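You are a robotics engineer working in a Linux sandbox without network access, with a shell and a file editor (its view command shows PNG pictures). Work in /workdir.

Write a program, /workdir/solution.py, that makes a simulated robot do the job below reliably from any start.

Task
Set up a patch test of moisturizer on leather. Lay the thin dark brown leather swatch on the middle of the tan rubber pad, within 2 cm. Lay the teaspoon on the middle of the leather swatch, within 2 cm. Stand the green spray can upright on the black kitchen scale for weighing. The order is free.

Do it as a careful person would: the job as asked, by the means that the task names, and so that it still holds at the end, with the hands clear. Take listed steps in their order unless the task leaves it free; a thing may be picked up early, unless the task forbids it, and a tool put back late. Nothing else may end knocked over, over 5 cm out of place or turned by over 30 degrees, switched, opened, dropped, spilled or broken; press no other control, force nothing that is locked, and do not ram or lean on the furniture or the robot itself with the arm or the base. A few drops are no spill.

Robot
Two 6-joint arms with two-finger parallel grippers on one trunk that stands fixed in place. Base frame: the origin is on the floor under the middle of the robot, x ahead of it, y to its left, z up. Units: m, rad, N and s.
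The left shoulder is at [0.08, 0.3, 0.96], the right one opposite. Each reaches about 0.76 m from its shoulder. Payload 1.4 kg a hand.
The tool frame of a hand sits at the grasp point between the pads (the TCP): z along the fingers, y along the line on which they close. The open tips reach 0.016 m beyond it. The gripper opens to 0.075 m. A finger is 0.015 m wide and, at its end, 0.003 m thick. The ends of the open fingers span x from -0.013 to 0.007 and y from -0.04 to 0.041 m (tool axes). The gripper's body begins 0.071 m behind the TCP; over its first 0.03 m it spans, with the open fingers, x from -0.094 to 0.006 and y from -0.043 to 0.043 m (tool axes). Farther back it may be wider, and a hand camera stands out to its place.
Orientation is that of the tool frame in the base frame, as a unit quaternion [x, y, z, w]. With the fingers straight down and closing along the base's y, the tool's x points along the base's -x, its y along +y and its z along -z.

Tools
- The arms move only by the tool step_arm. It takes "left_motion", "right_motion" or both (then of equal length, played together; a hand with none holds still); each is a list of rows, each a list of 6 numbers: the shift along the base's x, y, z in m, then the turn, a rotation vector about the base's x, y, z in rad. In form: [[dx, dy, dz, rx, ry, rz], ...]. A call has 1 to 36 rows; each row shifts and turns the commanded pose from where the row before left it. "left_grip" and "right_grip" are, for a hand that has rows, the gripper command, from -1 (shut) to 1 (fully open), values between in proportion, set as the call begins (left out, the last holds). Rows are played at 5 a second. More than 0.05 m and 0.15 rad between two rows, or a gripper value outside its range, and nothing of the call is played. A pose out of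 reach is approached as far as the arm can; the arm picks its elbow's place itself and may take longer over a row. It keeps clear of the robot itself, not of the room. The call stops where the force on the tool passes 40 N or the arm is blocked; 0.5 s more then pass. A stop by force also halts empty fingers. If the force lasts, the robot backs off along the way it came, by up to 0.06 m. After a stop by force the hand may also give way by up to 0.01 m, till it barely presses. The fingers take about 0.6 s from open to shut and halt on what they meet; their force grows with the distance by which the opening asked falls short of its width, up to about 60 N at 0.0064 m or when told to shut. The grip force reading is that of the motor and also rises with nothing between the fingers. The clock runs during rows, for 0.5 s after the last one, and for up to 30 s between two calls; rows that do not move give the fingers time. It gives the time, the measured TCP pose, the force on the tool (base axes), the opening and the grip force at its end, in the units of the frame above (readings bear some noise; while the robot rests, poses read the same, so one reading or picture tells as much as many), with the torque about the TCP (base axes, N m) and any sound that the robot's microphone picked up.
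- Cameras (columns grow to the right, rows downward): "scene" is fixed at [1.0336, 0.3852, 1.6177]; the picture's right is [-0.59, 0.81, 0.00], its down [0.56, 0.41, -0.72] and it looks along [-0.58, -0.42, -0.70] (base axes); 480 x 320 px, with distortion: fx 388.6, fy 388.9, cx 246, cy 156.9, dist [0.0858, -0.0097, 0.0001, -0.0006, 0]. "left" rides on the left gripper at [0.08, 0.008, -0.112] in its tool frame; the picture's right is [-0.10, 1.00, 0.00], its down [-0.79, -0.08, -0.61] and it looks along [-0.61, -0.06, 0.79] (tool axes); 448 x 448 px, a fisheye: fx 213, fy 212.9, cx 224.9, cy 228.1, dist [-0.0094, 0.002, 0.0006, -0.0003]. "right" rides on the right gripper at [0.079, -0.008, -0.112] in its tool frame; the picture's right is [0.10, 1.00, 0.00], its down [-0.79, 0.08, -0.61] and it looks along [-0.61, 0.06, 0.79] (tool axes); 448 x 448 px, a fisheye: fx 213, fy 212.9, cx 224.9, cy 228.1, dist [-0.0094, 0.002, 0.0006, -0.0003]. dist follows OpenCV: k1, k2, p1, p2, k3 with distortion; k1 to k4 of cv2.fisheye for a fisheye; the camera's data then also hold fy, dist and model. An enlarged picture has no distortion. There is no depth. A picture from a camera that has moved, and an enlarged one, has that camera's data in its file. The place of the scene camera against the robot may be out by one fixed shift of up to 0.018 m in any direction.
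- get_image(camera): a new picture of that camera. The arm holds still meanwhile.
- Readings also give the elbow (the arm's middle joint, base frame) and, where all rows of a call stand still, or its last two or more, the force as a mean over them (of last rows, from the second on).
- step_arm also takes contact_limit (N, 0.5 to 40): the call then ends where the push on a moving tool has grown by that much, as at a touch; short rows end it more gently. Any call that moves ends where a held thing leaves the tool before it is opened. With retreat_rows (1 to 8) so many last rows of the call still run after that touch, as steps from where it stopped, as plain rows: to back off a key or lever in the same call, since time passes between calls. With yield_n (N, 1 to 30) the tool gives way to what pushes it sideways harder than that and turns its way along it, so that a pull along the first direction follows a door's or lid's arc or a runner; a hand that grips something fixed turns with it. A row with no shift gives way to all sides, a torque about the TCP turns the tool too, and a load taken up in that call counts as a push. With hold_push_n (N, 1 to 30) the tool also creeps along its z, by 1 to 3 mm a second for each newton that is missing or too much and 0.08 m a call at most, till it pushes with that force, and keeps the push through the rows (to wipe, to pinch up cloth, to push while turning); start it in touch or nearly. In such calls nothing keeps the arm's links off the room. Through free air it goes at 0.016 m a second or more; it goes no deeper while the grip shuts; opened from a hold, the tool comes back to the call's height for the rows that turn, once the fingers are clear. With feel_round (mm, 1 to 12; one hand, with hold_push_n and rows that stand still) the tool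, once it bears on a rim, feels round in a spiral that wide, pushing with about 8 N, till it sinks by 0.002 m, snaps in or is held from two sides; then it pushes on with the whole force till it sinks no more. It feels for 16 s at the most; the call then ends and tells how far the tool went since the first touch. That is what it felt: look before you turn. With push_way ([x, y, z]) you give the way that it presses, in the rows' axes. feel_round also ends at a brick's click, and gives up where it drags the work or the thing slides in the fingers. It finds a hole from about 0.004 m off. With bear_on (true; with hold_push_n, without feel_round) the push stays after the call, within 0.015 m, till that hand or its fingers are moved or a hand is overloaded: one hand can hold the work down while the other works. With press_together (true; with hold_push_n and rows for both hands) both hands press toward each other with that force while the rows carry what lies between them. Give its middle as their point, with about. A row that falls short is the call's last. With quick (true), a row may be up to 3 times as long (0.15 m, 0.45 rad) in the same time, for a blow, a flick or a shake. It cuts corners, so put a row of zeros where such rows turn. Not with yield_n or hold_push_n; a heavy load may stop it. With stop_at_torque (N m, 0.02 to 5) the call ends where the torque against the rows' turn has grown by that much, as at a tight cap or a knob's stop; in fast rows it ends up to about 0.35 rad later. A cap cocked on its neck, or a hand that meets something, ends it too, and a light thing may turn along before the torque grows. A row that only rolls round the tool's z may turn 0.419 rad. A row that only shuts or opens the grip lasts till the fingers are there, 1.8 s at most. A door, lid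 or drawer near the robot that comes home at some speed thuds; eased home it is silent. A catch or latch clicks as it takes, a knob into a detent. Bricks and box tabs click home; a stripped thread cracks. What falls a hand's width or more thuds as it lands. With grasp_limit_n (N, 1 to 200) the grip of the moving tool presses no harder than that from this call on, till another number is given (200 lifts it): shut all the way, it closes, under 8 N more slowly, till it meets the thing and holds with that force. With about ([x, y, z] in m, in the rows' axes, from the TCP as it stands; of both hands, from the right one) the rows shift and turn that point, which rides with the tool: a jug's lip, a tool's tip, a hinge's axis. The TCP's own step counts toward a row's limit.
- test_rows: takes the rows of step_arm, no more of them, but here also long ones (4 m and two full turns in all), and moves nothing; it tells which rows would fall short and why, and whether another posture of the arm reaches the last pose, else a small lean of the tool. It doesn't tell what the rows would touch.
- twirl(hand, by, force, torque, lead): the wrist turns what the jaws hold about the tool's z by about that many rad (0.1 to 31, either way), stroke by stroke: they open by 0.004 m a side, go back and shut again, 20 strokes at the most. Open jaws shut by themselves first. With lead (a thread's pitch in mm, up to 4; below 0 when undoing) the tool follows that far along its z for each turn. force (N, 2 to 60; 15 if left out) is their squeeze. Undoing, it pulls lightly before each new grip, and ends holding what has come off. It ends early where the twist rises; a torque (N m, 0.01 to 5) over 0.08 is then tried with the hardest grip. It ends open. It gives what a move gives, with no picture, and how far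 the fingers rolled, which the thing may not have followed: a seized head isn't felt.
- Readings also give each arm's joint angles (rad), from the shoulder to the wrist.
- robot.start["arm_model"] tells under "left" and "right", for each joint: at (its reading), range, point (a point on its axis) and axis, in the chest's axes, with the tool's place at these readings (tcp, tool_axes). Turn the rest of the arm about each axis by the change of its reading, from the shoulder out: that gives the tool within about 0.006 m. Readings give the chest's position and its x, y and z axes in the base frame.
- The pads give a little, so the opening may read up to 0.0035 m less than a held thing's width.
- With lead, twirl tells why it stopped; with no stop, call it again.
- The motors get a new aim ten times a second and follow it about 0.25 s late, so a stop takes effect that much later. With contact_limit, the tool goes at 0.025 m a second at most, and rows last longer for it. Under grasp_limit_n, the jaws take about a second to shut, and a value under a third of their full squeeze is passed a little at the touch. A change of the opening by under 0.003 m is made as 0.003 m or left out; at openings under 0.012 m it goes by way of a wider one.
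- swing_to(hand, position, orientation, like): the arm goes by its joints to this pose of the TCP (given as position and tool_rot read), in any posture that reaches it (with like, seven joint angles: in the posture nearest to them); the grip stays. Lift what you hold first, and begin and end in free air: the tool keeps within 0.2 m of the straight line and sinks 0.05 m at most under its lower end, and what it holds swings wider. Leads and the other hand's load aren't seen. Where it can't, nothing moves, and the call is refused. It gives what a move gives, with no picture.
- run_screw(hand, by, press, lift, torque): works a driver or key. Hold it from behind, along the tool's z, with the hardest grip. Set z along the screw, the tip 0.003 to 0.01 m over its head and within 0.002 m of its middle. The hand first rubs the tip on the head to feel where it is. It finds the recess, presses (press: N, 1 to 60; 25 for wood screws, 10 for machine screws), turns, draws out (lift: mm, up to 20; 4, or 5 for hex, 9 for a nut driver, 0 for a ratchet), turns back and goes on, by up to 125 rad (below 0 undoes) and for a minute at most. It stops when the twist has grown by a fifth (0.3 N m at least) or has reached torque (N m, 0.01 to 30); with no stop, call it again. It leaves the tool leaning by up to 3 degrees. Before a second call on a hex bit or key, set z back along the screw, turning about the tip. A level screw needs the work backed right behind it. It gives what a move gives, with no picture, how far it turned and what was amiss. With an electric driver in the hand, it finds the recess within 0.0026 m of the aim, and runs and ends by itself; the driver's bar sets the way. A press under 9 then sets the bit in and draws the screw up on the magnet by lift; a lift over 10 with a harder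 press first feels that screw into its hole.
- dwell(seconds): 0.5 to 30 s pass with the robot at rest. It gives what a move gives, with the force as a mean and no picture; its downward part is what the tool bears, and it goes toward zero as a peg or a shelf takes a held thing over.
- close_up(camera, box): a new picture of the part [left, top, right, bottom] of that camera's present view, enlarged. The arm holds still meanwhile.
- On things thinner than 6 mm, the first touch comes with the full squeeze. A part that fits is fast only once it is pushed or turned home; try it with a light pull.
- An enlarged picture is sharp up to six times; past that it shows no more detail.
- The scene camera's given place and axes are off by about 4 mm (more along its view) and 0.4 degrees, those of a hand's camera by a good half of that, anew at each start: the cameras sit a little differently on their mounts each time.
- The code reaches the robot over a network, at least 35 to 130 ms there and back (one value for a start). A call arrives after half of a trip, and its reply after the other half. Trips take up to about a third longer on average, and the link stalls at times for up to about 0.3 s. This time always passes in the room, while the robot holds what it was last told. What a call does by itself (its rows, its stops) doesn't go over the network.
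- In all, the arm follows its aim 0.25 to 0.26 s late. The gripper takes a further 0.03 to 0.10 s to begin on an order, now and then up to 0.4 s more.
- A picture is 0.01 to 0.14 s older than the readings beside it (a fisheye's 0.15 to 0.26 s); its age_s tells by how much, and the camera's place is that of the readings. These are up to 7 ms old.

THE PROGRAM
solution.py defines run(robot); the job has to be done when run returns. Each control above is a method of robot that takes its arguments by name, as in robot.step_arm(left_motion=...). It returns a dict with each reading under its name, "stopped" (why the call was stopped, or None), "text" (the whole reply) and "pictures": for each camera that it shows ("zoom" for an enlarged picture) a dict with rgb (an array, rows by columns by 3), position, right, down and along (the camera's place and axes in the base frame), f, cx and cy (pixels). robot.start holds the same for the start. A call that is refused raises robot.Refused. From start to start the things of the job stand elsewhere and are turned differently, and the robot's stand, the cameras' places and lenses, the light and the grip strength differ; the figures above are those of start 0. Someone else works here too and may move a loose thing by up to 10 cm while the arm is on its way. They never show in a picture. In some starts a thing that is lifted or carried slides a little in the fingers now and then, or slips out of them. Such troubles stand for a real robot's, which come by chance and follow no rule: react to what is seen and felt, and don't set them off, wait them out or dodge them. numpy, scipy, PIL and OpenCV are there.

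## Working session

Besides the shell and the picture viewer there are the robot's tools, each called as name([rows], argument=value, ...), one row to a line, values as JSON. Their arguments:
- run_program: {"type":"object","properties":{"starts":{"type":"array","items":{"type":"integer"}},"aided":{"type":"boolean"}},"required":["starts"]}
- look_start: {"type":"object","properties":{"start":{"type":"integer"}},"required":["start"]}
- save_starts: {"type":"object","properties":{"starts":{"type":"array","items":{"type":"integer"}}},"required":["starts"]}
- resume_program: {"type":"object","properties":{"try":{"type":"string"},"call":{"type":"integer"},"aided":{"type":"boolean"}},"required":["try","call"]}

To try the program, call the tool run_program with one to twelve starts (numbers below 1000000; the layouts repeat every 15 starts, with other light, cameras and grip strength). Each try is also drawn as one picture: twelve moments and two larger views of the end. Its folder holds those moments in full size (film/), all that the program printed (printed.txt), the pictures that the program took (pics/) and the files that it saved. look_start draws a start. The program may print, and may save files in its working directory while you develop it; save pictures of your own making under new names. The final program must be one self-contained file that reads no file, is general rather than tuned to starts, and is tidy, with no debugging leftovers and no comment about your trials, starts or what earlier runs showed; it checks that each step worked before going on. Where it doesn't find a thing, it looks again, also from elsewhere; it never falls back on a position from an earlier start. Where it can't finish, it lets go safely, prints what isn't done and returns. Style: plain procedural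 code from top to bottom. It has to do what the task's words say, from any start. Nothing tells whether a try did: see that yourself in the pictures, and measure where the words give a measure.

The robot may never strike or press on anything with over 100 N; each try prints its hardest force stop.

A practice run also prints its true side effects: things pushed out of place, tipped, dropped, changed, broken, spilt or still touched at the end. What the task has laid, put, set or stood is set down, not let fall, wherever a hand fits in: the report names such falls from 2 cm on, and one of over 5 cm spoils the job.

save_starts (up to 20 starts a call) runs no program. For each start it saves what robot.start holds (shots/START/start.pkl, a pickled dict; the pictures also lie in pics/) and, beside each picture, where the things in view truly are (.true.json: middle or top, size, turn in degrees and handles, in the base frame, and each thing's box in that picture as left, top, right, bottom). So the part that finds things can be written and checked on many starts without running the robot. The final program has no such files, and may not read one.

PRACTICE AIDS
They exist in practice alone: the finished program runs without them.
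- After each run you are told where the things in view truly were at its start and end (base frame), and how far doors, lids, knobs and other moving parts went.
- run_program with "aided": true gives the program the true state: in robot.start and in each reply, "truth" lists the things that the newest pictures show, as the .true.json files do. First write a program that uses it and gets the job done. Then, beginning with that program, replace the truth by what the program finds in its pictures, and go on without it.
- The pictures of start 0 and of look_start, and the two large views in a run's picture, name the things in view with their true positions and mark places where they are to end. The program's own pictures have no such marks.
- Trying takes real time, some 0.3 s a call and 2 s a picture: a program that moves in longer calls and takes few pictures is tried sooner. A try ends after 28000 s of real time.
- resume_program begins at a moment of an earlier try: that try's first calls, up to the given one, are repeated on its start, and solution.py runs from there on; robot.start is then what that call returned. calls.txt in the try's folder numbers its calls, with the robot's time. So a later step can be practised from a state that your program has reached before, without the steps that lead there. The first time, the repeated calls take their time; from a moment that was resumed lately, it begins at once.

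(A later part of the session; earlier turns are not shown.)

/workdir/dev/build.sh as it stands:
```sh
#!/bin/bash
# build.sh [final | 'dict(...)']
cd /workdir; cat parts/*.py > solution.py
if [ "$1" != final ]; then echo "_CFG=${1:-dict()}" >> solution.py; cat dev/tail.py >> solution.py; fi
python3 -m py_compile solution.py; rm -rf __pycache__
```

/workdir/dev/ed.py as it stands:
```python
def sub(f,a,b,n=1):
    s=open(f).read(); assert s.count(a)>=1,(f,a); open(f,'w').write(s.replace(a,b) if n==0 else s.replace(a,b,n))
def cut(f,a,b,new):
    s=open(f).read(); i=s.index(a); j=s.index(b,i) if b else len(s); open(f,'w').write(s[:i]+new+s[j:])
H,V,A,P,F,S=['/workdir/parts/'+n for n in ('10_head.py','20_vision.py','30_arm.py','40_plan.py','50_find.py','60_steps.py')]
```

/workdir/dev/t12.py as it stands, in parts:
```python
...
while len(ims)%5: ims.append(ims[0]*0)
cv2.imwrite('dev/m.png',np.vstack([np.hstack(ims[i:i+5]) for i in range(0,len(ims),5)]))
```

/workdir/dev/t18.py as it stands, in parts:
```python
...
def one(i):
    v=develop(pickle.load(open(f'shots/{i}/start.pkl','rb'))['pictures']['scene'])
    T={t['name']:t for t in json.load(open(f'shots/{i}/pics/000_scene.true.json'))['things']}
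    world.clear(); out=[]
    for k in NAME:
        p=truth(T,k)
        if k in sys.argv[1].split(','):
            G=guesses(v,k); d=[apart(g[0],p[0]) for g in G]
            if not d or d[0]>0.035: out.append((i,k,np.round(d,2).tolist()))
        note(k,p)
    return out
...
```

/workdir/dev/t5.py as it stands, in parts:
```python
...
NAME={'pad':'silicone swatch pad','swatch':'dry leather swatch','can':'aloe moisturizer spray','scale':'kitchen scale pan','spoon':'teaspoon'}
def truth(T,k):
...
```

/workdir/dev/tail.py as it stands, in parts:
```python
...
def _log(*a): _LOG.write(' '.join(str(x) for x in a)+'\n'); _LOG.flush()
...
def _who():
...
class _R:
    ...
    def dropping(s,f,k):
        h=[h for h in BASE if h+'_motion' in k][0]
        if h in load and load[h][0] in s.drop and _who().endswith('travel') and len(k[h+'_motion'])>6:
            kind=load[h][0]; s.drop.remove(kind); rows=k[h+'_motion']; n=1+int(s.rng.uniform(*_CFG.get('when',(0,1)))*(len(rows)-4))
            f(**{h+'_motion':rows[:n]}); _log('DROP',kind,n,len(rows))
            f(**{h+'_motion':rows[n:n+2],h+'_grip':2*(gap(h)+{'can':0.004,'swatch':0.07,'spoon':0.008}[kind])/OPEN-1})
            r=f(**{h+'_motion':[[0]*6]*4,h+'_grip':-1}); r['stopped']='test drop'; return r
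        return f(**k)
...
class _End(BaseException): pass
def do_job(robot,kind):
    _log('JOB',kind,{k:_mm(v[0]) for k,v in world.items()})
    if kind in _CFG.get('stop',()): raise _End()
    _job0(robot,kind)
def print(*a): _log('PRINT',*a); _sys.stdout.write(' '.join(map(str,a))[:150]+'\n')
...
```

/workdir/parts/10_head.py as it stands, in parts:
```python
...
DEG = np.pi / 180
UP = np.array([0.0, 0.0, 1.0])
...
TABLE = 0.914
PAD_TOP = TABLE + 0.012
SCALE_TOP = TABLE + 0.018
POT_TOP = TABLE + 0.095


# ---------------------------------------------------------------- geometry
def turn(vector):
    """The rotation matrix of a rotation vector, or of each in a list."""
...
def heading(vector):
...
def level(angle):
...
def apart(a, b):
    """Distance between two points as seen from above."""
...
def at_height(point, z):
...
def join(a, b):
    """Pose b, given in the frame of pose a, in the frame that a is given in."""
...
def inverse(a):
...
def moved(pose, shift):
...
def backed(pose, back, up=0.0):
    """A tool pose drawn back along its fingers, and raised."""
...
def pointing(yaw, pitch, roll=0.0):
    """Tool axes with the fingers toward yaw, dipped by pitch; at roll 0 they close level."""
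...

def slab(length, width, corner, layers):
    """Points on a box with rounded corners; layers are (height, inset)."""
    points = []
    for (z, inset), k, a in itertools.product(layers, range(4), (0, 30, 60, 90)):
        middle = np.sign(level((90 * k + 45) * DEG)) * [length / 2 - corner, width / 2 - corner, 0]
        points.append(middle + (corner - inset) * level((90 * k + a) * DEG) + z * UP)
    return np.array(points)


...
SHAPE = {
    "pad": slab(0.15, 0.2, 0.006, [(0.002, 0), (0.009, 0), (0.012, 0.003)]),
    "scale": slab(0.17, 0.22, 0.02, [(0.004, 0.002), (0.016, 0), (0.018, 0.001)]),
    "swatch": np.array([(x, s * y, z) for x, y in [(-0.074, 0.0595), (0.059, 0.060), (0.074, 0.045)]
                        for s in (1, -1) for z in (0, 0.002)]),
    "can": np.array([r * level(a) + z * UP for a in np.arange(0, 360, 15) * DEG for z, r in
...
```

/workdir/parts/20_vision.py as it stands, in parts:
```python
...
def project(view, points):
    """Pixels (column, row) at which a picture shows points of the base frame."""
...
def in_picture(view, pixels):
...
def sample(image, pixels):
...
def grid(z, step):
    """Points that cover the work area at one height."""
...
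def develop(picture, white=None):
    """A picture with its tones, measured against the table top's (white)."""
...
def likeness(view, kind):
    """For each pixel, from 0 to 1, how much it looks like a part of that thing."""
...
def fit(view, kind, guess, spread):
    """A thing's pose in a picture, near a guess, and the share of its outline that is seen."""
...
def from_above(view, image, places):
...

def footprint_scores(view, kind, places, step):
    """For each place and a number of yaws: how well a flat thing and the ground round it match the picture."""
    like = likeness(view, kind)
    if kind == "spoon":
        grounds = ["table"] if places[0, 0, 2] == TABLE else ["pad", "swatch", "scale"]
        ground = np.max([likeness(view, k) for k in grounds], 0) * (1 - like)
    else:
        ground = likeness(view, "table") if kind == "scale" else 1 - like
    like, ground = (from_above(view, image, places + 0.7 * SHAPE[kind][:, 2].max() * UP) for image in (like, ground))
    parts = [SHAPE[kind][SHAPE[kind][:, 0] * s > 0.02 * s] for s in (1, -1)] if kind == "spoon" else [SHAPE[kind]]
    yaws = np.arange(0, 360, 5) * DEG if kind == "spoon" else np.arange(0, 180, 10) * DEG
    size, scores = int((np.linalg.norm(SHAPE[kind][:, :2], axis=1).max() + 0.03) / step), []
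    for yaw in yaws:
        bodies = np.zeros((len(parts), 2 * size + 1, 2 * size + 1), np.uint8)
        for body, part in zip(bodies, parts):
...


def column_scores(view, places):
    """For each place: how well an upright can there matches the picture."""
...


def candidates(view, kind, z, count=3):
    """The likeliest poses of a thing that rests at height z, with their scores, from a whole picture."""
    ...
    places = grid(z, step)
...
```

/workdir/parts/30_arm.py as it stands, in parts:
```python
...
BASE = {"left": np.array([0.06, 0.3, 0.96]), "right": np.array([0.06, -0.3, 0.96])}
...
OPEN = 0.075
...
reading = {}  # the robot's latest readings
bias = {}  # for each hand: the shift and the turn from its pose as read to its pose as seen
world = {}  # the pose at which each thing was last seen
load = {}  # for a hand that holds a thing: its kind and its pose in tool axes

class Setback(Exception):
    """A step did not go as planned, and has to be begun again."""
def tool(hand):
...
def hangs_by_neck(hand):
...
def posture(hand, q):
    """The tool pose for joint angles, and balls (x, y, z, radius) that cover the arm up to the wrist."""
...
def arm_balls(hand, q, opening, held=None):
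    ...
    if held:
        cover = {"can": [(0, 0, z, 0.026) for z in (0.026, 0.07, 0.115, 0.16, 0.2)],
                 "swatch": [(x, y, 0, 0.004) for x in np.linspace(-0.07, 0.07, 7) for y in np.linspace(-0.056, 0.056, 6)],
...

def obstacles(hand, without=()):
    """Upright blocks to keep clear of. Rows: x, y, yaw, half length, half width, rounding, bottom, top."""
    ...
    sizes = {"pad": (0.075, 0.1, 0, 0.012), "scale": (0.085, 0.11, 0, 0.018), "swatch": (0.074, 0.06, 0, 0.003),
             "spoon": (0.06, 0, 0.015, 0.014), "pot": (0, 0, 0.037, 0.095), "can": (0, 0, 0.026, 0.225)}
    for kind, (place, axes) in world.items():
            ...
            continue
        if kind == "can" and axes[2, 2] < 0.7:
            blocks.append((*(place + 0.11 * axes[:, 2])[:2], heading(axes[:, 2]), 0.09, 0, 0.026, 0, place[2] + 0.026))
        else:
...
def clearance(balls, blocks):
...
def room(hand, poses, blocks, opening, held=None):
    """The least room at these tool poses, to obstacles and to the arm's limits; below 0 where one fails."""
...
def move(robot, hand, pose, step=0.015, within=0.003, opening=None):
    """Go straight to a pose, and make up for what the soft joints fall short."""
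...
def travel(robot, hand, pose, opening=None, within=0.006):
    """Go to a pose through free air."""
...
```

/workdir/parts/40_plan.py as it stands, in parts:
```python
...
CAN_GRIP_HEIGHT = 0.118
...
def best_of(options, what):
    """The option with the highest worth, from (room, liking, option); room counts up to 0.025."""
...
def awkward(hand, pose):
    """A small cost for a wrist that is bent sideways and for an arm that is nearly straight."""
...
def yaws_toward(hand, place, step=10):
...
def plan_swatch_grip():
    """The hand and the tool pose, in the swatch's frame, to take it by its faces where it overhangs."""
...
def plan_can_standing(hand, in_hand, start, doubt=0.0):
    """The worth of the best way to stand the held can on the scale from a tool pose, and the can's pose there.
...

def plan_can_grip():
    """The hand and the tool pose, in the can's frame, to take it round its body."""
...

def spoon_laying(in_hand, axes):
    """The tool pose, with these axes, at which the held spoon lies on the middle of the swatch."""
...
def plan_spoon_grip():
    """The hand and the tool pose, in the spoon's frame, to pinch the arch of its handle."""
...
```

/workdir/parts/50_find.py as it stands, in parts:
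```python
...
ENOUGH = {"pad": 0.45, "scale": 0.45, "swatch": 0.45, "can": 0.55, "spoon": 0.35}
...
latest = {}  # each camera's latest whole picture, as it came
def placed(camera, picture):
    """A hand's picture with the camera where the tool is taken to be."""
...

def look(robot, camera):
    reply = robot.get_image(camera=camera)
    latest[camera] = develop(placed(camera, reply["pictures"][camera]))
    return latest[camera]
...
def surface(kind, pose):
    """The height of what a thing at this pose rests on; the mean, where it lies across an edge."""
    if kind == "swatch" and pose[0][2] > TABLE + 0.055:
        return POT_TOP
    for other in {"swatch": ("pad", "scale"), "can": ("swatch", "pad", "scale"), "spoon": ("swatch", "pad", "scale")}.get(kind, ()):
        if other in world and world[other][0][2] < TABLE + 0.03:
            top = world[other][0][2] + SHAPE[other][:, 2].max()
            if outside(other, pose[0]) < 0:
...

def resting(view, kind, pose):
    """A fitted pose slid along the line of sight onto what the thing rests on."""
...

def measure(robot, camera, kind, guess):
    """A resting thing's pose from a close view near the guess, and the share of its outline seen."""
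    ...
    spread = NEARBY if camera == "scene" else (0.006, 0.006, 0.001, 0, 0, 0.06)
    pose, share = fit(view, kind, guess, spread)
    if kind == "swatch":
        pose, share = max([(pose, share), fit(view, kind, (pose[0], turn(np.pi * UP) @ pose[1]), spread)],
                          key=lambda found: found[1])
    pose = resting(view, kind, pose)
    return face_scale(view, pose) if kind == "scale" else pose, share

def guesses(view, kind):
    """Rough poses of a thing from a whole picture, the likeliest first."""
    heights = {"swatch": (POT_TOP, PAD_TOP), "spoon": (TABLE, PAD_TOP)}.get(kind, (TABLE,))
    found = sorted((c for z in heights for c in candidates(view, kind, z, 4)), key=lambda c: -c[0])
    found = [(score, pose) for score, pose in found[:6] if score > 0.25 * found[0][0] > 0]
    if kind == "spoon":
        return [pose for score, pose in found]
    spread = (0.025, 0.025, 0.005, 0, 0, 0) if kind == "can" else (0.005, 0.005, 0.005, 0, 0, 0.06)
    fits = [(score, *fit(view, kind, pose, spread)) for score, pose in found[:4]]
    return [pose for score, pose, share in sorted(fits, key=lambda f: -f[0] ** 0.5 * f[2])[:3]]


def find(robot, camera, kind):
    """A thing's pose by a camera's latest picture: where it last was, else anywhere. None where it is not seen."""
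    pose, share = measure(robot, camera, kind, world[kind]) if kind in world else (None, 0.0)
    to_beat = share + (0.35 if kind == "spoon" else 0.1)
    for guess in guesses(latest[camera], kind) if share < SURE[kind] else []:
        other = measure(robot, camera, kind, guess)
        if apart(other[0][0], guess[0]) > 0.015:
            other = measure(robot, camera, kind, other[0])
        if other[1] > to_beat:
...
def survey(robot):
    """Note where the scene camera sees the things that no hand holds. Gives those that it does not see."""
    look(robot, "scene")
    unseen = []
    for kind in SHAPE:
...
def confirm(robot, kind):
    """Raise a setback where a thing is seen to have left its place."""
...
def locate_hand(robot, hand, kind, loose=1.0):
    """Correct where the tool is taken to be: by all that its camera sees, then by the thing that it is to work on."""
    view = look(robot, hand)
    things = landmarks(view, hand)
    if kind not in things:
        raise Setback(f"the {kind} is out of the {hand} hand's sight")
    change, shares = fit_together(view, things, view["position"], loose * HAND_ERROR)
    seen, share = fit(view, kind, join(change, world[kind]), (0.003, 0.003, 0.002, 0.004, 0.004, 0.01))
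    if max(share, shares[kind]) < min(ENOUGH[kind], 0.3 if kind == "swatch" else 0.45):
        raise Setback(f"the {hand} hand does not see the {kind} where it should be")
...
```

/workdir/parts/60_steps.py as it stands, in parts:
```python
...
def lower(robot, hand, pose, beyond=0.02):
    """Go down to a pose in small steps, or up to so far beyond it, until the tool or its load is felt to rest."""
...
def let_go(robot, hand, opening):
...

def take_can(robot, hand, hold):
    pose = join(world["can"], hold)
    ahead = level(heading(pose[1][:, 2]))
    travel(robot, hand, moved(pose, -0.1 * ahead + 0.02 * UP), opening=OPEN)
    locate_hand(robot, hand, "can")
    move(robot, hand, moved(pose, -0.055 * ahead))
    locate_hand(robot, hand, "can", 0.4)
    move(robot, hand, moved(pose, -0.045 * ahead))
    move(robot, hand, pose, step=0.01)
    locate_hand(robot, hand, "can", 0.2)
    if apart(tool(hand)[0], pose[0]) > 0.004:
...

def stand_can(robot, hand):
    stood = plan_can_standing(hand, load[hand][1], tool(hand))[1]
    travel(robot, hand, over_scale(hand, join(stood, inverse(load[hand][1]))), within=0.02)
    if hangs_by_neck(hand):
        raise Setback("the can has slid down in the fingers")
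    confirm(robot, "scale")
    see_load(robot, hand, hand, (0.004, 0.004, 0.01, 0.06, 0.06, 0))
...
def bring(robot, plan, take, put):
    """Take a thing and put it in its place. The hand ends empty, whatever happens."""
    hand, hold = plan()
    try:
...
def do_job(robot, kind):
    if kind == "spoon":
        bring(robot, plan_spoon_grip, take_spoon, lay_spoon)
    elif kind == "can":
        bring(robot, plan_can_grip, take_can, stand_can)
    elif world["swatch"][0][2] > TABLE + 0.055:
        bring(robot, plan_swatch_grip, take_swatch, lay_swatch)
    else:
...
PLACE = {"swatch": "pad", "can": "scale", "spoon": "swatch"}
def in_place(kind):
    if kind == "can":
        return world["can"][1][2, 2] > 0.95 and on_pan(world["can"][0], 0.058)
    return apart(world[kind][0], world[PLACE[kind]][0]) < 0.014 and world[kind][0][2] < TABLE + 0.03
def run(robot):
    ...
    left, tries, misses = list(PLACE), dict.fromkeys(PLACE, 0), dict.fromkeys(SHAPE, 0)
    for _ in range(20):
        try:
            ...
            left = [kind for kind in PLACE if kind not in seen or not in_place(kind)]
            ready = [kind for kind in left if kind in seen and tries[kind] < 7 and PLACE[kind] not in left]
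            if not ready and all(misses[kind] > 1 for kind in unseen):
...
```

```bash
cd /workdir; cat > solution.py <<'E'
import numpy as np, cv2
def run(robot):
    v=robot.get_image(camera='scene')['pictures']['scene']
    d=(np.array([0.53,0.323,0.935])-v['position'])@np.array([v['right'],v['down'],v['along']]).T
    u=np.array([v['cx'],v['cy']])+v['f']*d[:2]/d[2]*(1+v['dist'][0]*(d[:2]@d[:2])/d[2]**2)
    box=[int(x) for x in (u[0]-45,u[1]-30,u[0]+45,u[1]+30)]; ims=[];hs=[]
    for k in range(3):
        ims.append(robot.close_up(camera='scene',box=box)['pictures']['zoom']['rgb'])
        hs.append(cv2.resize(robot.get_image(camera='left')['pictures']['left']['rgb'][140:260,135:315],ims[-1].shape[1::-1],interpolation=cv2.INTER_CUBIC))
        r=robot.step_arm(left_motion=[[0,0,0.01,0,0,0]]*2); print(r['left_position'],r['left_finger_gap'],r['stopped'])
    for k in range(2):
        r=robot.step_arm(left_motion=[[0,-0.02,0.0,0,0,0]]*4); print(r['left_position'],r['left_finger_gap'],r['stopped'])
    cv2.imwrite('strip.png',np.vstack([np.hstack(ims),np.hstack(hs)])[...,::-1])
E
sed -n '170,175p' runs/018_start61/calls.txt | cut -c1-120
```

```text
170 198.6 s get_image
171 200.1 s step_arm
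172 203.2 s step_arm
173 204.7 s step_arm
174 206.1 s step_arm
175 208.2 s step_arm
```

resume_program(try="018_start61", call=172)

```text
start 61: the program ran to its end; ended at 209 s after 12 calls; force stops 0; side effects: none; picture: runs/019_start61/film.png
truly, at the start (base frame, m): dry leather swatch middle [0.61, -0.17, 1.01], turned -90.0 degrees; silicone swatch pad middle [0.549, 0.004, 0.92], turned -38.0 degrees; teaspoon middle [0.533, 0.32, 0.921], turned 0.0 degrees; aloe moisturizer spray middle [0.683, -0.366, 1.009], turned 10.0 degrees; kitchen scale pan top [0.782, -0.132, 0.932], turned 0.0 degrees; cotton bud pot middle [0.61, -0.17, 0.961], turned -90.0 degrees; aloe spray collar middle [0.683, -0.366, 1.111], turned to 0.0 degrees (shut 0.0, open 35.0); aloe spray button middle [0.683, -0.366, 1.126], slid to -0.0 (shut 0.0, open 0.004); kitchen scale middle [0.782, -0.15, 0.923], turned 0.0 degrees; kitchen scale tare button middle [0.837, -0.236, 0.933], slid to -0.0 (shut 0.0, open 0.002)
truly, at the end (base frame, m): dry leather swatch middle [0.546, 0.002, 0.927], turned -65.0 degrees; silicone swatch pad middle [0.549, 0.004, 0.92], turned -38.0 degrees; teaspoon middle [0.526, 0.321, 0.921], turned 0.0 degrees; aloe moisturizer spray middle [0.78, -0.166, 1.027], turned 49.0 degrees; kitchen scale pan top [0.782, -0.132, 0.932], turned 0.0 degrees; cotton bud pot middle [0.61, -0.17, 0.962], turned -90.0 degrees; envelope middle [0.845, 0.285, 0.914], its own corners [[0.755, 0.38, 0.914], [0.837, 0.154, 0.917], [0.935, 0.19, 0.917], [0.853, 0.416, 0.914]], 100% lying open; kitchen scale middle [0.782, -0.15, 0.923], turned 0.0 degrees; brochure middle [0.927, 0.339, 0.924], its own corners [[0.789, 0.417,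 0.915], [0.894, 0.186, 0.954], [1.064, 0.264, 0.953], [0.959, 0.494, 0.914]], 100% lying open
truly, parts that move: aloe spray collar turns from 0 (shut) to 35 (open) degrees: 0 at the start, 0 to 0 on the way, 0 at the end; aloe spray button slides from 0 (shut) to 4 (open) mm: -0 at the start, -0 to -0 on the way, -0 at the end; kitchen scale tare button slides from 0 (shut) to 2 (open) mm: -0 at the start, -0 to -0 on the way, -0 at the end
[0.5217, 0.3251, 0.929] 0.0056 None
[0.5239, 0.3259, 0.9464] 0.0 stopped in row 2 (left hand): the held thing left the tool; the commanded pose is now the measured one
[0.5217, 0.3251, 0.9585] 0.0 None
[0.5237, 0.2462, 0.9677] 0.0 None
[0.5228, 0.1672, 0.9671] 0.0 None
```

```bash
cd /workdir; ls runs/019_start61; dev/build.sh; wc -l solution.py
```

```text
calls.txt
film
film.png
pics
printed.txt
solution.py
strip.png
1387 solution.py
```

View /workdir/runs/019_start61/strip.png

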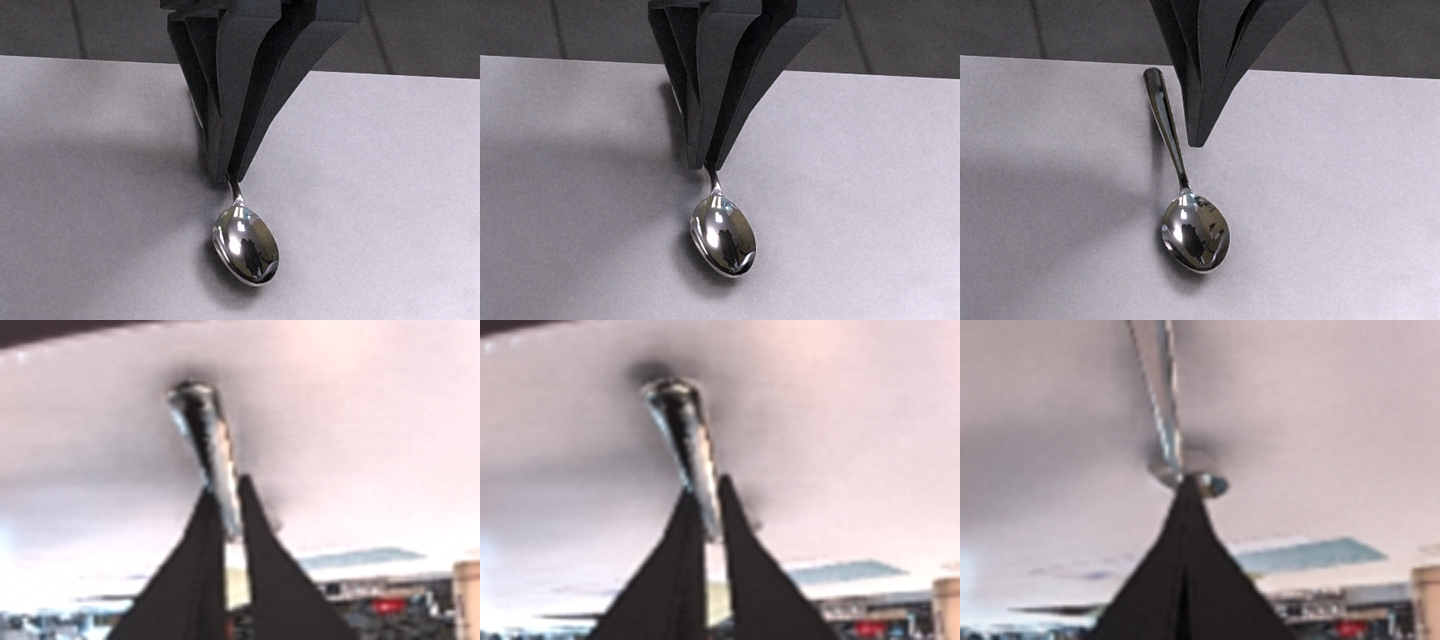

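```bash
cd /workdir; cat > /tmp/t21.py <<'E'
exec(open('dev/t18.py').read().split("def one")[0])
def edge(view):
    places=grid(TABLE,0.005)[:75,70:220]
    tone=from_above(view,view['tone'][...,0],places); seen=in_picture(view,project(view,places))
    steps=np.sort(np.where(seen[2:]&seen[:-2],np.abs(tone[2:]-tone[:-2]),0),axis=1)
    prof=steps[:,-70]
    k=np.flatnonzero(prof>0.3*prof.max())[-1]
    return places[k,0,0],prof
ims=[];R={}
for i in range(55):
    v=develop(pickle.load(open(f'shots/{i}/start.pkl','rb'))['pictures']['scene'])
    e,prof=edge(v); R.setdefault(i%15,[]).append(round(float(e),3))
    if i<15 or i in (22,39,26):
        im=sample(v['rgb'],project(v,grid(TABLE,0.005)[:75,30:250]))[...,::-1].copy(); k=int((e-.15)/.005); im[k,:12]=(0,0,255); im[k,-12:]=(0,0,255)
        im=cv2.resize(im,None,fx=2,fy=2); cv2.putText(im,str(i),(20,14),0,.5,(0,255,255),1); ims.append(im)
cv2.imwrite('dev/m.png',np.vstack([np.hstack(ims[i:i+3]) for i in range(0,len(ims),3)]))
print(R)
E
python3 /tmp/t21.py
```

```text
{0: [0.455, 0.45, 0.45, 0.455], 1: [0.46, 0.45, 0.45, 0.465], 2: [0.305, 0.285, 0.315, 0.29], 3: [0.46, 0.45, 0.45, 0.51], 4: [0.29, 0.3, 0.295, 0.285], 5: [0.31, 0.29, 0.31, 0.33], 6: [0.305, 0.275, 0.295, 0.285], 7: [0.435, 0.47, 0.465, 0.435], 8: [0.465, 0.445, 0.47, 0.455], 9: [0.355, 0.335, 0.355, 0.335], 10: [0.465, 0.42, 0.24], 11: [0.215, 0.455, 0.45], 12: [0.44, 0.465, 0.445], 13: [0.295, 0.29, 0.3], 14: [0.315, 0.285, 0.31]}
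```

View /workdir/dev/m.png

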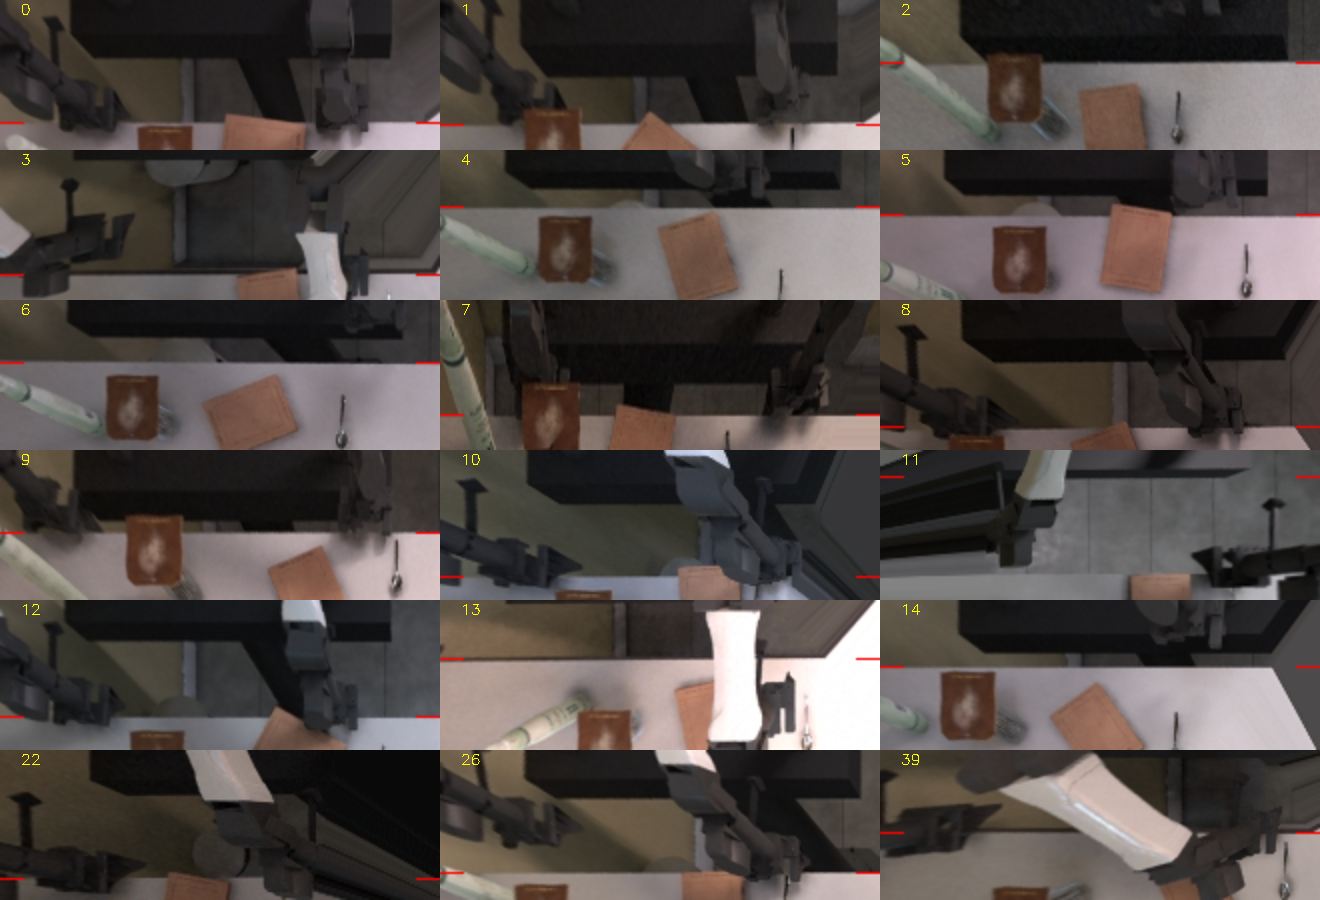

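```bash
cd /workdir; python3 - <<'E'
exec(open('dev/ed.py').read())
# --- geometry of a lying can
sub(H,'''def slab(length''','''def lying(can):
    return can[1][2, 2] < 0.7


def lying_can(middle, yaw):
    """The pose of a can that lies with its middle over this point of the ground and its top toward yaw."""
    return middle + CAN_RADIUS * UP - 0.1 * level(yaw), pointing(yaw, 0)


def slab(length''')
sub(H,'''POT_TOP = TABLE + 0.095
''','''POT_TOP = TABLE + 0.095
CAN_RADIUS = 0.026
''')
# --- coarse search
cut(V,'def footprint_scores(','def column_scores(','''def table_edge(view):
    """The x of the table's near edge: the farthest line along y across which the brightness steps."""
    places = grid(TABLE, 0.005)[:70, 70:220]
    light, seen = from_above(view, view["tone"][..., 0], places), in_picture(view, project(view, places))
    steps = np.sort(np.abs(light[2:] - light[:-2]) * (seen[2:] & seen[:-2]), axis=1)[:, -70]
    return places[np.flatnonzero(steps >= min(0.3 * steps.max(), 0.12))[-1], 0, 0]


def footprint_scores(view, kind, places, step):
    """For each place and a number of yaws: how well a lying thing and the ground round it match the picture."""
    like, points = likeness(view, kind), SHAPE[kind]
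    if kind == "spoon":
        ground = np.max([likeness(view, k) for k in ("table", "pad", "swatch", "scale")], 0) * (1 - like)
    else:
        ground = likeness(view, "table") if kind == "scale" else 1 - like
    if kind == "can":
        foot, axes = lying_can(np.zeros(3), 0)
        points = points @ axes.T + foot
    like, ground = (from_above(view, image, places + 0.7 * points[:, 2].max() * UP) for image in (like, ground))
    parts = [points[points[:, 0] * s > 0.02 * s] for s in (1, -1)] if kind == "spoon" else [points]
    yaws = np.arange(0, 360, 5) * DEG if kind == "spoon" else np.arange(0, 180, 10) * DEG
    size, scores = int((np.linalg.norm(points[:, :2], axis=1).max() + 0.03) / step), []
    for yaw in yaws:
        bodies = np.zeros((len(parts), 2 * size + 1, 2 * size + 1), np.uint8)
        for body, part in zip(bodies, parts):
            corners = ((part @ turn(yaw * UP).T)[:, 1::-1] / step + size) * 16
            cv2.fillConvexPoly(body, cv2.convexHull(corners.astype(np.int32)), 1, shift=4)
        away = cv2.distanceTransform(1 - bodies.max(0), cv2.DIST_L2, 3) * step
        ring = (away > 0.006) & (away < 0.025)
        filled = [cv2.filter2D(like, -1, np.float32(body / body.sum())) for body in bodies]
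        scores.append(np.prod(filled, 0) * cv2.filter2D(ground, -1, np.float32(ring / ring.sum())) ** 2)
    return np.array(scores), yaws


''')
cut(V,'def candidates(',None,'''def candidates(view, kind, z, edge, count, upright=False):
    """The likeliest poses of a thing that rests at height z, with their scores, from a whole picture."""
    step = 0.0025 if kind == "spoon" else 0.005
    places = grid(z, step)
    scores, yaws = column_scores(view, places) if upright else footprint_scores(view, kind, places, step)
    best, found = scores.max(0) * (places[..., 0] > edge + 0.01), []
    for _ in range(count):
        i, j = np.unravel_index(best.argmax(), best.shape)
        place, yaw = places[i, j], yaws[scores[:, i, j].argmax()]
        found.append((float(best[i, j]), lying_can(place, yaw) if kind == "can" and not upright else (place, turn(yaw * UP))))
        best[np.linalg.norm(places - place, axis=-1) < 0.07] = -1
    return found
''')
sub(A,'''load = {}  #''','''table = {}  # where its near edge is
load = {}  #''')
sub(A,'''if kind == "can" and axes[2, 2] < 0.7:''','''if kind == "can" and lying((place, axes)):''')
sub(A,'''0.09, 0, 0.026, 0, place[2] + 0.026))''','''0.09, 0, CAN_RADIUS, 0, place[2] + CAN_RADIUS))''')
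sub(A,'''"can": (0, 0, 0.026, 0.225)}''','''"can": (0, 0, CAN_RADIUS, 0.225)}''')
sub(A,'''[(0, 0, z, 0.026) for z''','''[(0, 0, z, CAN_RADIUS) for z''')
# --- finding
sub(F,'''def look(robot, camera):
    reply = robot.get_image(camera=camera)
    latest[camera] = develop(placed(camera, reply["pictures"][camera]))''','''def look(robot, camera, white=None):
    reply = robot.get_image(camera=camera)
    latest[camera] = develop(placed(camera, reply["pictures"][camera]), white)''')
sub(F,'''        return POT_TOP
    for other''','''        return POT_TOP
    if kind == "can" and lying(pose):
        return surface(kind, (pose[0] + 0.09 * pose[1][:, 2], np.eye(3))) + CAN_RADIUS
    for other''')
sub(F,'''def measure(robot''','''def fit_either_way(view, kind, guess, spread):
    """As fit, but where a thing's two ends look much alike, it is also tried turned round."""
    found = [fit(view, kind, guess, spread)]
    if kind == "swatch" or kind == "can" and lying(guess):
        place, axes = found[0][0]
        found.append(fit(view, kind, (place + 0.21 * at_height(axes[:, 2], 0), turn(np.pi * UP) @ axes), spread))
    return max(found, key=lambda pair: pair[1])


def measure(robot''')
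cut(F,'''    pose, share = fit(view, kind, guess, spread)
    if kind == "swatch":''','''    pose = resting(view''','''    pose, share = fit_either_way(view, kind, guess, spread)
''')
cut(F,'def guesses(','def find(','''def guesses(view, kind):
    """Rough poses of a thing from a whole picture, the likeliest first."""
    if kind == "spoon":
        found = candidates(view, kind, TABLE + 0.004, table["edge"], 6)
        return [pose for score, pose in found if score > 0.2 * found[0][0]]
    found = candidates(view, kind, PAD_TOP if kind == "swatch" else TABLE, table["edge"], 2)
    if kind == "swatch":
        found += candidates(view, kind, POT_TOP, table["edge"], 2)
    if kind == "can":
        found += candidates(view, kind, TABLE, table["edge"], 3, upright=True)
    ranked = []
    for score, pose in found:
        if score > 0.25 * max(pair[0] for pair in found):
            upright = kind == "can" and not lying(pose)
            pose, share = fit(view, kind, pose, (0.025, 0.025, 0.005, 0, 0, 0) if upright else (0.007, 0.007, 0.005, 0, 0, 0.06))
            ranked.append((score ** 0.5 * share + upright, pose))
    return [pose for worth, pose in sorted(ranked, key=lambda pair: -pair[0])]


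''')
sub(F,'''(0.35 if kind == "spoon" else 0.1)''','''(0.42 if kind == "spoon" else 0.1)''')
sub(F,'''    to_beat = share + (''','''    to_beat = share + (''')
sub(F,'''    look(robot, "scene")
    unseen = []''','''    view, unseen = look(robot, "scene"), []
    table.setdefault("edge", table_edge(view))''')
sub(F,'''    """Correct where the tool is taken to be: by all that its camera sees, then by the thing that it is to work on."""
    view = look(robot, hand)''','''    """Correct where the tool is taken to be: by all that its camera sees, then by the thing that it is to work on.

    Later looks from closer by are less loose. They show little of the table, and the hand shades the thing.
    """
    view = look(robot, hand, latest[hand]["white"] if loose < 1 else None)''')
sub(F,'''min(ENOUGH[kind], 0.3 if kind == "swatch" else 0.45)''','''(0.3 if kind == "swatch" else ENOUGH[kind]) * (1 + loose) / 2''')
# --- plans
cut(P,'def plan_can_grip(','def spoon_laying(','''def can_nearing(hand, pose, back):
    """A tool pose drawn back from a grip on the can: level where it stands, and less steep where it lies."""
    if pose[1][2, 2] > -0.5:
        return moved(pose, -back * level(heading(pose[1][:, 2])))
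    return backed((pose[0], turn(3 * back * np.cross(level(heading(pose[0] - BASE[hand])), UP)) @ pose[1]), back)


def can_grips(hand, can, pitch, blocks, height=CAN_GRIP_HEIGHT, roll=0.0):
    """Options (room, liking, tool pose in the can's frame) to grip a can; pitch is how the fingers dip toward its foot."""
    options = []
    for yaw in (-0.22, 0, 0.22) if lying(can) else yaws_toward(hand, can[0]) - heading(can[1][:, 0]):
        grip = backed((height * UP, pointing(yaw, pitch, roll)), 0.004 * lying(can))
        pose = join(can, grip)
        path = [can_nearing(hand, pose, back) for back in (0, 0.05, 0.1)] + [moved(pose, 0.04 * UP)]
        options.append((room(hand, path, blocks, OPEN), -awkward(hand, pose), grip))
    return options


def plan_can_grip():
    """The hand and the tool pose, in the can's frame, to take it round its body so that it can be stood."""
    can, options = world["can"], []
    for hand, pitch in itertools.product(BASE, np.array([0, 4, 8, 12, 16]) * DEG):
        try:
            blocks = obstacles(hand, ("can", "table") if lying(can) else ("can",))
            worth, grip = best_of(can_grips(hand, can, pitch, blocks), "grip the can")
            lifted = moved(join(can, grip), 0.04 * UP)
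            options.append((1, worth + plan_can_standing(hand, inverse(grip), lifted, 0.024)[0], (hand, grip)))
        except Setback:
            continue
    return best_of(options, "take the can to the scale")[1]


def plan_can_relay(hand, in_hand):
    """The worth of the best place to lay the held can so that it can be taken from straight above, and its pose there."""
    blocks, options = obstacles(hand, ("can", "table")), []
    for dx, dy, yaw in itertools.product((0.05, 0.08, 0.11, 0.14), np.arange(-0.15, 0.16, 0.05), np.arange(-120, 121, 15) * DEG):
        can = lying_can(np.array([table["edge"] + dx, BASE[hand][1] + dy, TABLE]), yaw)
        pose = join(can, inverse(in_hand))
        spare = room(hand, [pose, moved(pose, 0.04 * UP), backed(pose, 0.05)], blocks, OPEN, ("can", in_hand))
        if spare > 0:
            spare = min(spare, max(option[0] for option in can_grips(hand, can, 4 * DEG, blocks)))
            options.append((spare, 0.05 * dx - 0.01 * apart(can[0], world["can"][0]) - awkward(hand, pose), can))
    return best_of(options, "lay the can within easy reach")


def plan_can_fetch():
    """The hand and the tool pose, in the can's frame, to take a lying can in a way that only serves to move it."""
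    options = []
    for hand, slant, flipped in itertools.product(BASE, np.array([0, 15, 30, 45]) * DEG, (False, True)):
        style = (CAN_GRIP_HEIGHT, np.pi) if flipped else (0.07, 0.0)
        try:
            grips = can_grips(hand, world["can"], slant if flipped else -slant, obstacles(hand, ("can", "table")), *style)
            worth, grip = best_of(grips, "grip the can")
            options.append((1, worth + plan_can_relay(hand, inverse(grip))[0], (hand, grip)))
        except Setback:
            continue
    return best_of(options, "take up the lying can")[1]


''')
cut(S,'def take_can(','    locate_hand(robot, hand, "can", 0.2)','''def take_can(robot, hand, hold):
    pose = join(world["can"], hold)
    travel(robot, hand, moved(can_nearing(hand, pose, 0.1), (0 if lying(world["can"]) else 0.02) * UP), opening=OPEN)
    locate_hand(robot, hand, "can")
    move(robot, hand, can_nearing(hand, pose, 0.055))
    locate_hand(robot, hand, "can", 0.4)
    move(robot, hand, can_nearing(hand, pose, 0.045))
    move(robot, hand, pose, step=0.01)
''')
sub(S,'''def stand_can(''','''def relay_can(robot, hand):
    pose = join(plan_can_relay(hand, load[hand][1])[1], inverse(load[hand][1]))
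    travel(robot, hand, moved(pose, 0.04 * UP), within=0.012)
    lower(robot, hand, pose, 0.04)
    let_go(robot, hand, OPEN)


def stand_can(''')
sub(S,'''    if hangs_by_neck(hand):
        raise Setback("the can has slid down in the fingers")
    confirm(robot, "scale")''','''    confirm(robot, "scale")''')
sub(S,'''        bring(robot, plan_can_grip, take_can, stand_can)
''','''        try:
            plan, put = plan_can_grip(), stand_can
        except Setback:
            if not lying(world["can"]):
                raise
            plan, put = plan_can_fetch(), relay_can
        bring(robot, plan, take_can, put)
''')
sub(S,'''    hand, hold = plan()''','''    hand, hold = plan''')
sub(S,'bring(robot, plan_spoon_grip,','bring(robot, plan_spoon_grip(),')
sub(S,'bring(robot, plan_swatch_grip,','bring(robot, plan_swatch_grip(),')
sub(S,'for _ in range(20):','for _ in range(28):')
sub(S,'tries[kind] < 7','tries[kind] < 10')
E
cat dev/t8.py | head -40
```

```text
import sys; sys.path.insert(0,'dev')
from t5 import *
for f in ('parts/30_arm.py','parts/40_plan.py'): exec(open(f).read())
np.set_printoptions(precision=3,suppress=True,linewidth=150)
def setq(h,q):
    p=posture(h,np.array(q))[0]; reading[h+'_position']=p[0]; reading[h+'_tool_rot']=Rotation.from_matrix(p[1]).as_quat(); reading[h+'_joint angles']=[0]*7
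for i in range(15):
    T={t['name']:t for t in json.load(open(f'shots/{i}/pics/000_scene.true.json'))['things']}
    for h in BASE: bias[h]=(np.zeros(3),np.eye(3)); setq(h,[0.5 if h=='left' else -0.2,-0.35,1.75,1.2,0,0])
    for k in NAME: world[k]=truth(T,k)
    world['pot']=(at_height(world['swatch'][0],TABLE),np.eye(3)); t0=time.time(); s=f'{i}: '
    try:
        h,g=plan_swatch_grip(); w,y=plan_swatch_laying(h,inverse(g)); P=swatch_laying(inverse(g),y)[0]
        s+=f"sw {h} {g[0][:2]} yaw {heading(g[1][:,2])/DEG:.0f} cam{'L' if np.cross(g[1][:,2],g[1][:,0])[2]>0 else 'R'} lay {heading(P[1][:,2])/DEG:.0f} w{w:.3f} |"
        world['swatch']=(at_height(world['pad'][0],PAD_TOP),turn(y*UP))
        h,g=plan_can_grip(); G=join(world['can'],g); w,P=plan_can_standing(h,inverse(g),moved(G,.04*UP)); P=join(P,g)
        s+=f" can {h} yaw {heading(G[1][:,2])/DEG:.0f} pitch {-np.arcsin(G[1][2,2])/DEG:.0f} put {(P[0]-scale_pan())[:2]} {heading(P[1][:,2])/DEG:.0f} w{w:.3f} clr {clearance(arm_balls(h,joints(h,P),OPEN),obstacles(h,('can','scale'))):.3f} slack {slack(joints(h,P)):.3f}|"
        world['can']=join(P,inverse(g))
        h,g=plan_spoon_grip(); w,P=plan_spoon_laying(h,inverse(g),join(world['spoon'],g)[1]); P=spoon_laying(inverse(g),P)
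        s+=f" spoon {h} pitch {-np.arcsin(g[1][2,2])/DEG:.0f} put {heading(P[1][:,2])/DEG:.0f} w{w:.3f}"
    except Setback as e: s+=str(e)
    print(s,f'{time.time()-t0:.1f}s')
```

```bash
cd /workdir; python3 - <<'E'
exec(open('dev/ed.py').read())
sub(F,'''def resting(view''','''def settled(kind, pose):
    """The pose in which a thing would come to rest from this one."""
    if kind == "can" and lying(pose):
        axes = pointing(heading(pose[1][:, 2]), 0)
    else:
        axes = turn(heading(pose[1][:, 0]) * UP)
    return at_height(pose[0], surface(kind, (pose[0], axes))), axes


def resting(view''')
sub(F,'''measure(robot, camera, kind, world[kind]) if kind in world''','''measure(robot, camera, kind, settled(kind, world[kind])) if kind in world''')
sub(S,'''world["can"][1][2, 2] > 0.95 and''','''not lying(world["can"]) and''')
E
cat > dev/t22.py <<'E'
exec(open('dev/t18.py').read().split("def one")[0])
import time
EDGE=[.455,.455,.3,.455,.3,.3,.3,.455,.455,.35,.455,.455,.455,.3,.3]
def setq(h,q):
    p=posture(h,np.array(q))[0]; reading[h+'_position']=p[0]; reading[h+'_tool_rot']=Rotation.from_matrix(p[1]).as_quat(); reading[h+'_joint angles']=[0]*7
def layout(i):
    T={t['name']:t for t in json.load(open(f'shots/{i}/pics/000_scene.true.json'))['things']}
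    for h in BASE: bias[h]=(np.zeros(3),np.eye(3)); setq(h,[0.5 if h=='left' else -0.2,-0.35,1.75,1.2,0,0])
    for k in NAME: world[k]=truth(T,k)
    world['pot']=(at_height(world['swatch'][0],TABLE),np.eye(3)); table['edge']=EDGE[i]
def one(i):
    layout(i); world['swatch']=(at_height(world['pad'][0],PAD_TOP),np.eye(3)); c0=world['can'][0]; s=f'{i} e{EDGE[i]} can{c0[:2]}:'; t0=time.time()
    for yaw in (0,35,-35,80,-80,140,-140):
        world['can']=lying_can(c0+0.11*level(yaw*DEG),yaw*DEG)
        B=obstacles('right',('can','table'))
        if world['can'][0][0]+.09*np.cos(yaw*DEG)<EDGE[i] or clearance(np.array([[*(world['can'][0]+z*level(yaw*DEG)),.026] for z in (.026,.08,.14,.19)]),B)<0: continue
        try: h,g=plan_can_grip(); r='direct'
        except Setback:
            try:
                h,g=plan_can_fetch(); w,c=plan_can_relay(h,inverse(g)); world['can']=c; r=f"relay({c[0][0]+.1*c[1][0,2]:.2f},{heading(c[1][:,2])/DEG:.0f})"
                plan_can_grip()
            except Setback as e: r='NO:'+str(e)[10:17]
        s+=f' {yaw}:{r}'
    return s+f' {time.time()-t0:.0f}s'
if __name__=='__main__':
  with Pool() as P:
    for s in P.map(one,range(15)): print(s)
E
time python3 dev/t22.py
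```

```text
0 e0.455 can[ 0.666 -0.235]: 0:NO:take up -35:NO:take up -80:NO:take up 140:direct -140:relay(0.57,-120) 3s
1 e0.455 can[ 0.683 -0.366]: 0:NO:take up -35:NO:take up -80:NO:take up 140:relay(0.57,105) -140:relay(0.57,-120) 4s
2 e0.3 can[ 0.473 -0.283]: -35:relay(0.44,-75) -80:direct 140:direct -140:direct 11s
3 e0.455 can[ 0.561 -0.272]: 0:relay(0.51,-75) -35:relay(0.51,-90) -80:relay(0.54,-90) 140:direct -140:relay(0.57,-120) 11s
4 e0.3 can[ 0.449 -0.313]: 0:relay(0.44,-75) -35:relay(0.44,-75) -80:direct 140:direct -140:direct 15s
5 e0.3 can[ 0.522 -0.343]: 0:relay(0.44,-75) -35:relay(0.44,-75) -80:relay(0.44,-105) 140:relay(0.44,105) -140:direct 19s
6 e0.3 can[ 0.462 -0.291]: 0:relay(0.44,-75) -35:relay(0.44,-75) -80:direct 140:direct -140:direct 14s
7 e0.455 can[ 0.612 -0.43 ]: 0:NO:take up -35:NO:take up 140:relay(0.54,90) -140:direct 3s
8 e0.455 can[ 0.57  -0.382]: 0:relay(0.51,75) -35:relay(0.51,-90) -80:relay(0.51,-90) 140:relay(0.57,105) -140:direct 8s
9 e0.35 can[ 0.569 -0.302]: 0:relay(0.49,-75) 35:relay(0.49,75) -35:relay(0.49,-90) 80:relay(0.49,75) -80:relay(0.49,-90) 140:relay(0.49,120) -140:direct 18s
10 e0.455 can[ 0.688 -0.257]: 0:NO:take up -35:NO:take up -80:NO:take up 140:relay(0.57,120) -140:relay(0.57,-120) 4s
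11 e0.455 can[ 0.559 -0.279]: -35:relay(0.51,-90) -80:relay(0.54,-90) 140:direct -140:relay(0.57,-120) 7s
12 e0.455 can[ 0.646 -0.329]: 0:NO:take up 35:NO:take up -35:NO:take up -80:NO:take up 140:relay(0.57,120) -140:relay(0.57,-120) 4s
13 e0.3 can[ 0.41  -0.192]: -35:relay(0.44,-45) -80:direct 140:direct -140:relay(0.44,-105) 15s
14 e0.3 can[ 0.444 -0.46 ]: 0:relay(0.44,45) -35:relay(0.41,30) 140:relay(0.44,90) -140:relay(0.44,-120) 17s
real	1m22.653s
user	2m32.961s
sys	0m0.093s
```

```bash
cd /workdir; python3 - <<'E'
exec(open('dev/ed.py').read())
sub(P,'''    return backed((pose[0], turn(3 * back * np.cross(level(heading(pose[0] - BASE[hand])), UP)) @ pose[1]), back)''',
'''    rise = 10 * back * max(-pose[1][2, 2] - 0.7, 0) * np.cross(level(heading(pose[0] - BASE[hand])), UP)
    return backed((pose[0], turn(rise) @ pose[1]), back)''')
cut(P,'''    for hand, slant, flipped in''','''            worth, grip = best_of(grips, "grip the can")
            options.append((1, worth + plan_can_relay''','''    styles = [(-52, 0.035, 0), (-45, 0.06, 0), (-30, 0.07, 0), (-15, 0.07, 0), (0, 0.07, 0)]
    styles += [(pitch, CAN_GRIP_HEIGHT, np.pi) for pitch in (0, 15, 30, 45)]
    for hand, (pitch, height, roll) in itertools.product(BASE, styles):
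        try:
            grips = can_grips(hand, world["can"], pitch * DEG, obstacles(hand, ("can", "table")), height, roll)
''')
sub(P,'''options.append((1, worth + plan_can_relay(hand, inverse(grip))[0], (hand, grip)))''','''options.append((1, worth + plan_can_relay(hand, inverse(grip))[0] + 0.1 * height, (hand, grip)))''')
s=open('dev/tail.py').read()
s=s.replace('''        if h in load and load[h][0] in s.drop''','''        if h in load and load[h][0]=='can' and 'topple' in s.drop and _who().endswith('travel'):
            s.drop.remove('topple'); a=heading(tool(h)[1][:,2])+s.rng.uniform(-1.2,1.2); w=np.cross(UP,level(a))*0.12; _log('TOPPLE',a)
            f(**{h+'_motion':[[*map(float,level(a)*0.012-0.004*UP),*map(float,w)]]*3}); f(**{h+'_motion':[[0]*6]*4,h+'_grip':1})
            f(**{h+'_motion':[[*map(float,-level(a)*0.01+0.025*UP),0,0,0]]*4})
            r=f(**{h+'_motion':[[0]*6]*4,h+'_grip':-1}); r['stopped']='test drop'; return r
        if h in load and load[h][0] in s.drop''')
s=s.replace("    if kind in _CFG.get('stop',()): raise _End()","    if kind in _CFG.get('stop',()): raise _End()")
s=s.replace("def run(robot):\n","def run(robot):\n    for k in _CFG.get('skip',()): PLACE.pop(k)\n")
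open('dev/tail.py','w').write(s)
E
python3 dev/t22.py | grep NO; dev/build.sh "dict(drop=['topple'],skip=['swatch','spoon'])"
```

```text
0 e0.455 can[ 0.666 -0.235]: 0:relay(0.51,-60) -35:relay(0.51,-60) -80:NO:take up 140:direct -140:relay(0.57,-120) 6s
1 e0.455 can[ 0.683 -0.366]: 0:NO:take up -35:NO:take up -80:NO:take up 140:relay(0.57,105) -140:relay(0.57,-120) 4s
10 e0.455 can[ 0.688 -0.257]: 0:NO:take up -35:NO:take up -80:NO:take up 140:relay(0.57,120) -140:relay(0.57,-120) 4s
12 e0.455 can[ 0.646 -0.329]: 0:relay(0.51,60) 35:relay(0.51,75) -35:relay(0.51,-75) -80:NO:take up 140:relay(0.57,120) -140:relay(0.57,-120) 9s
```

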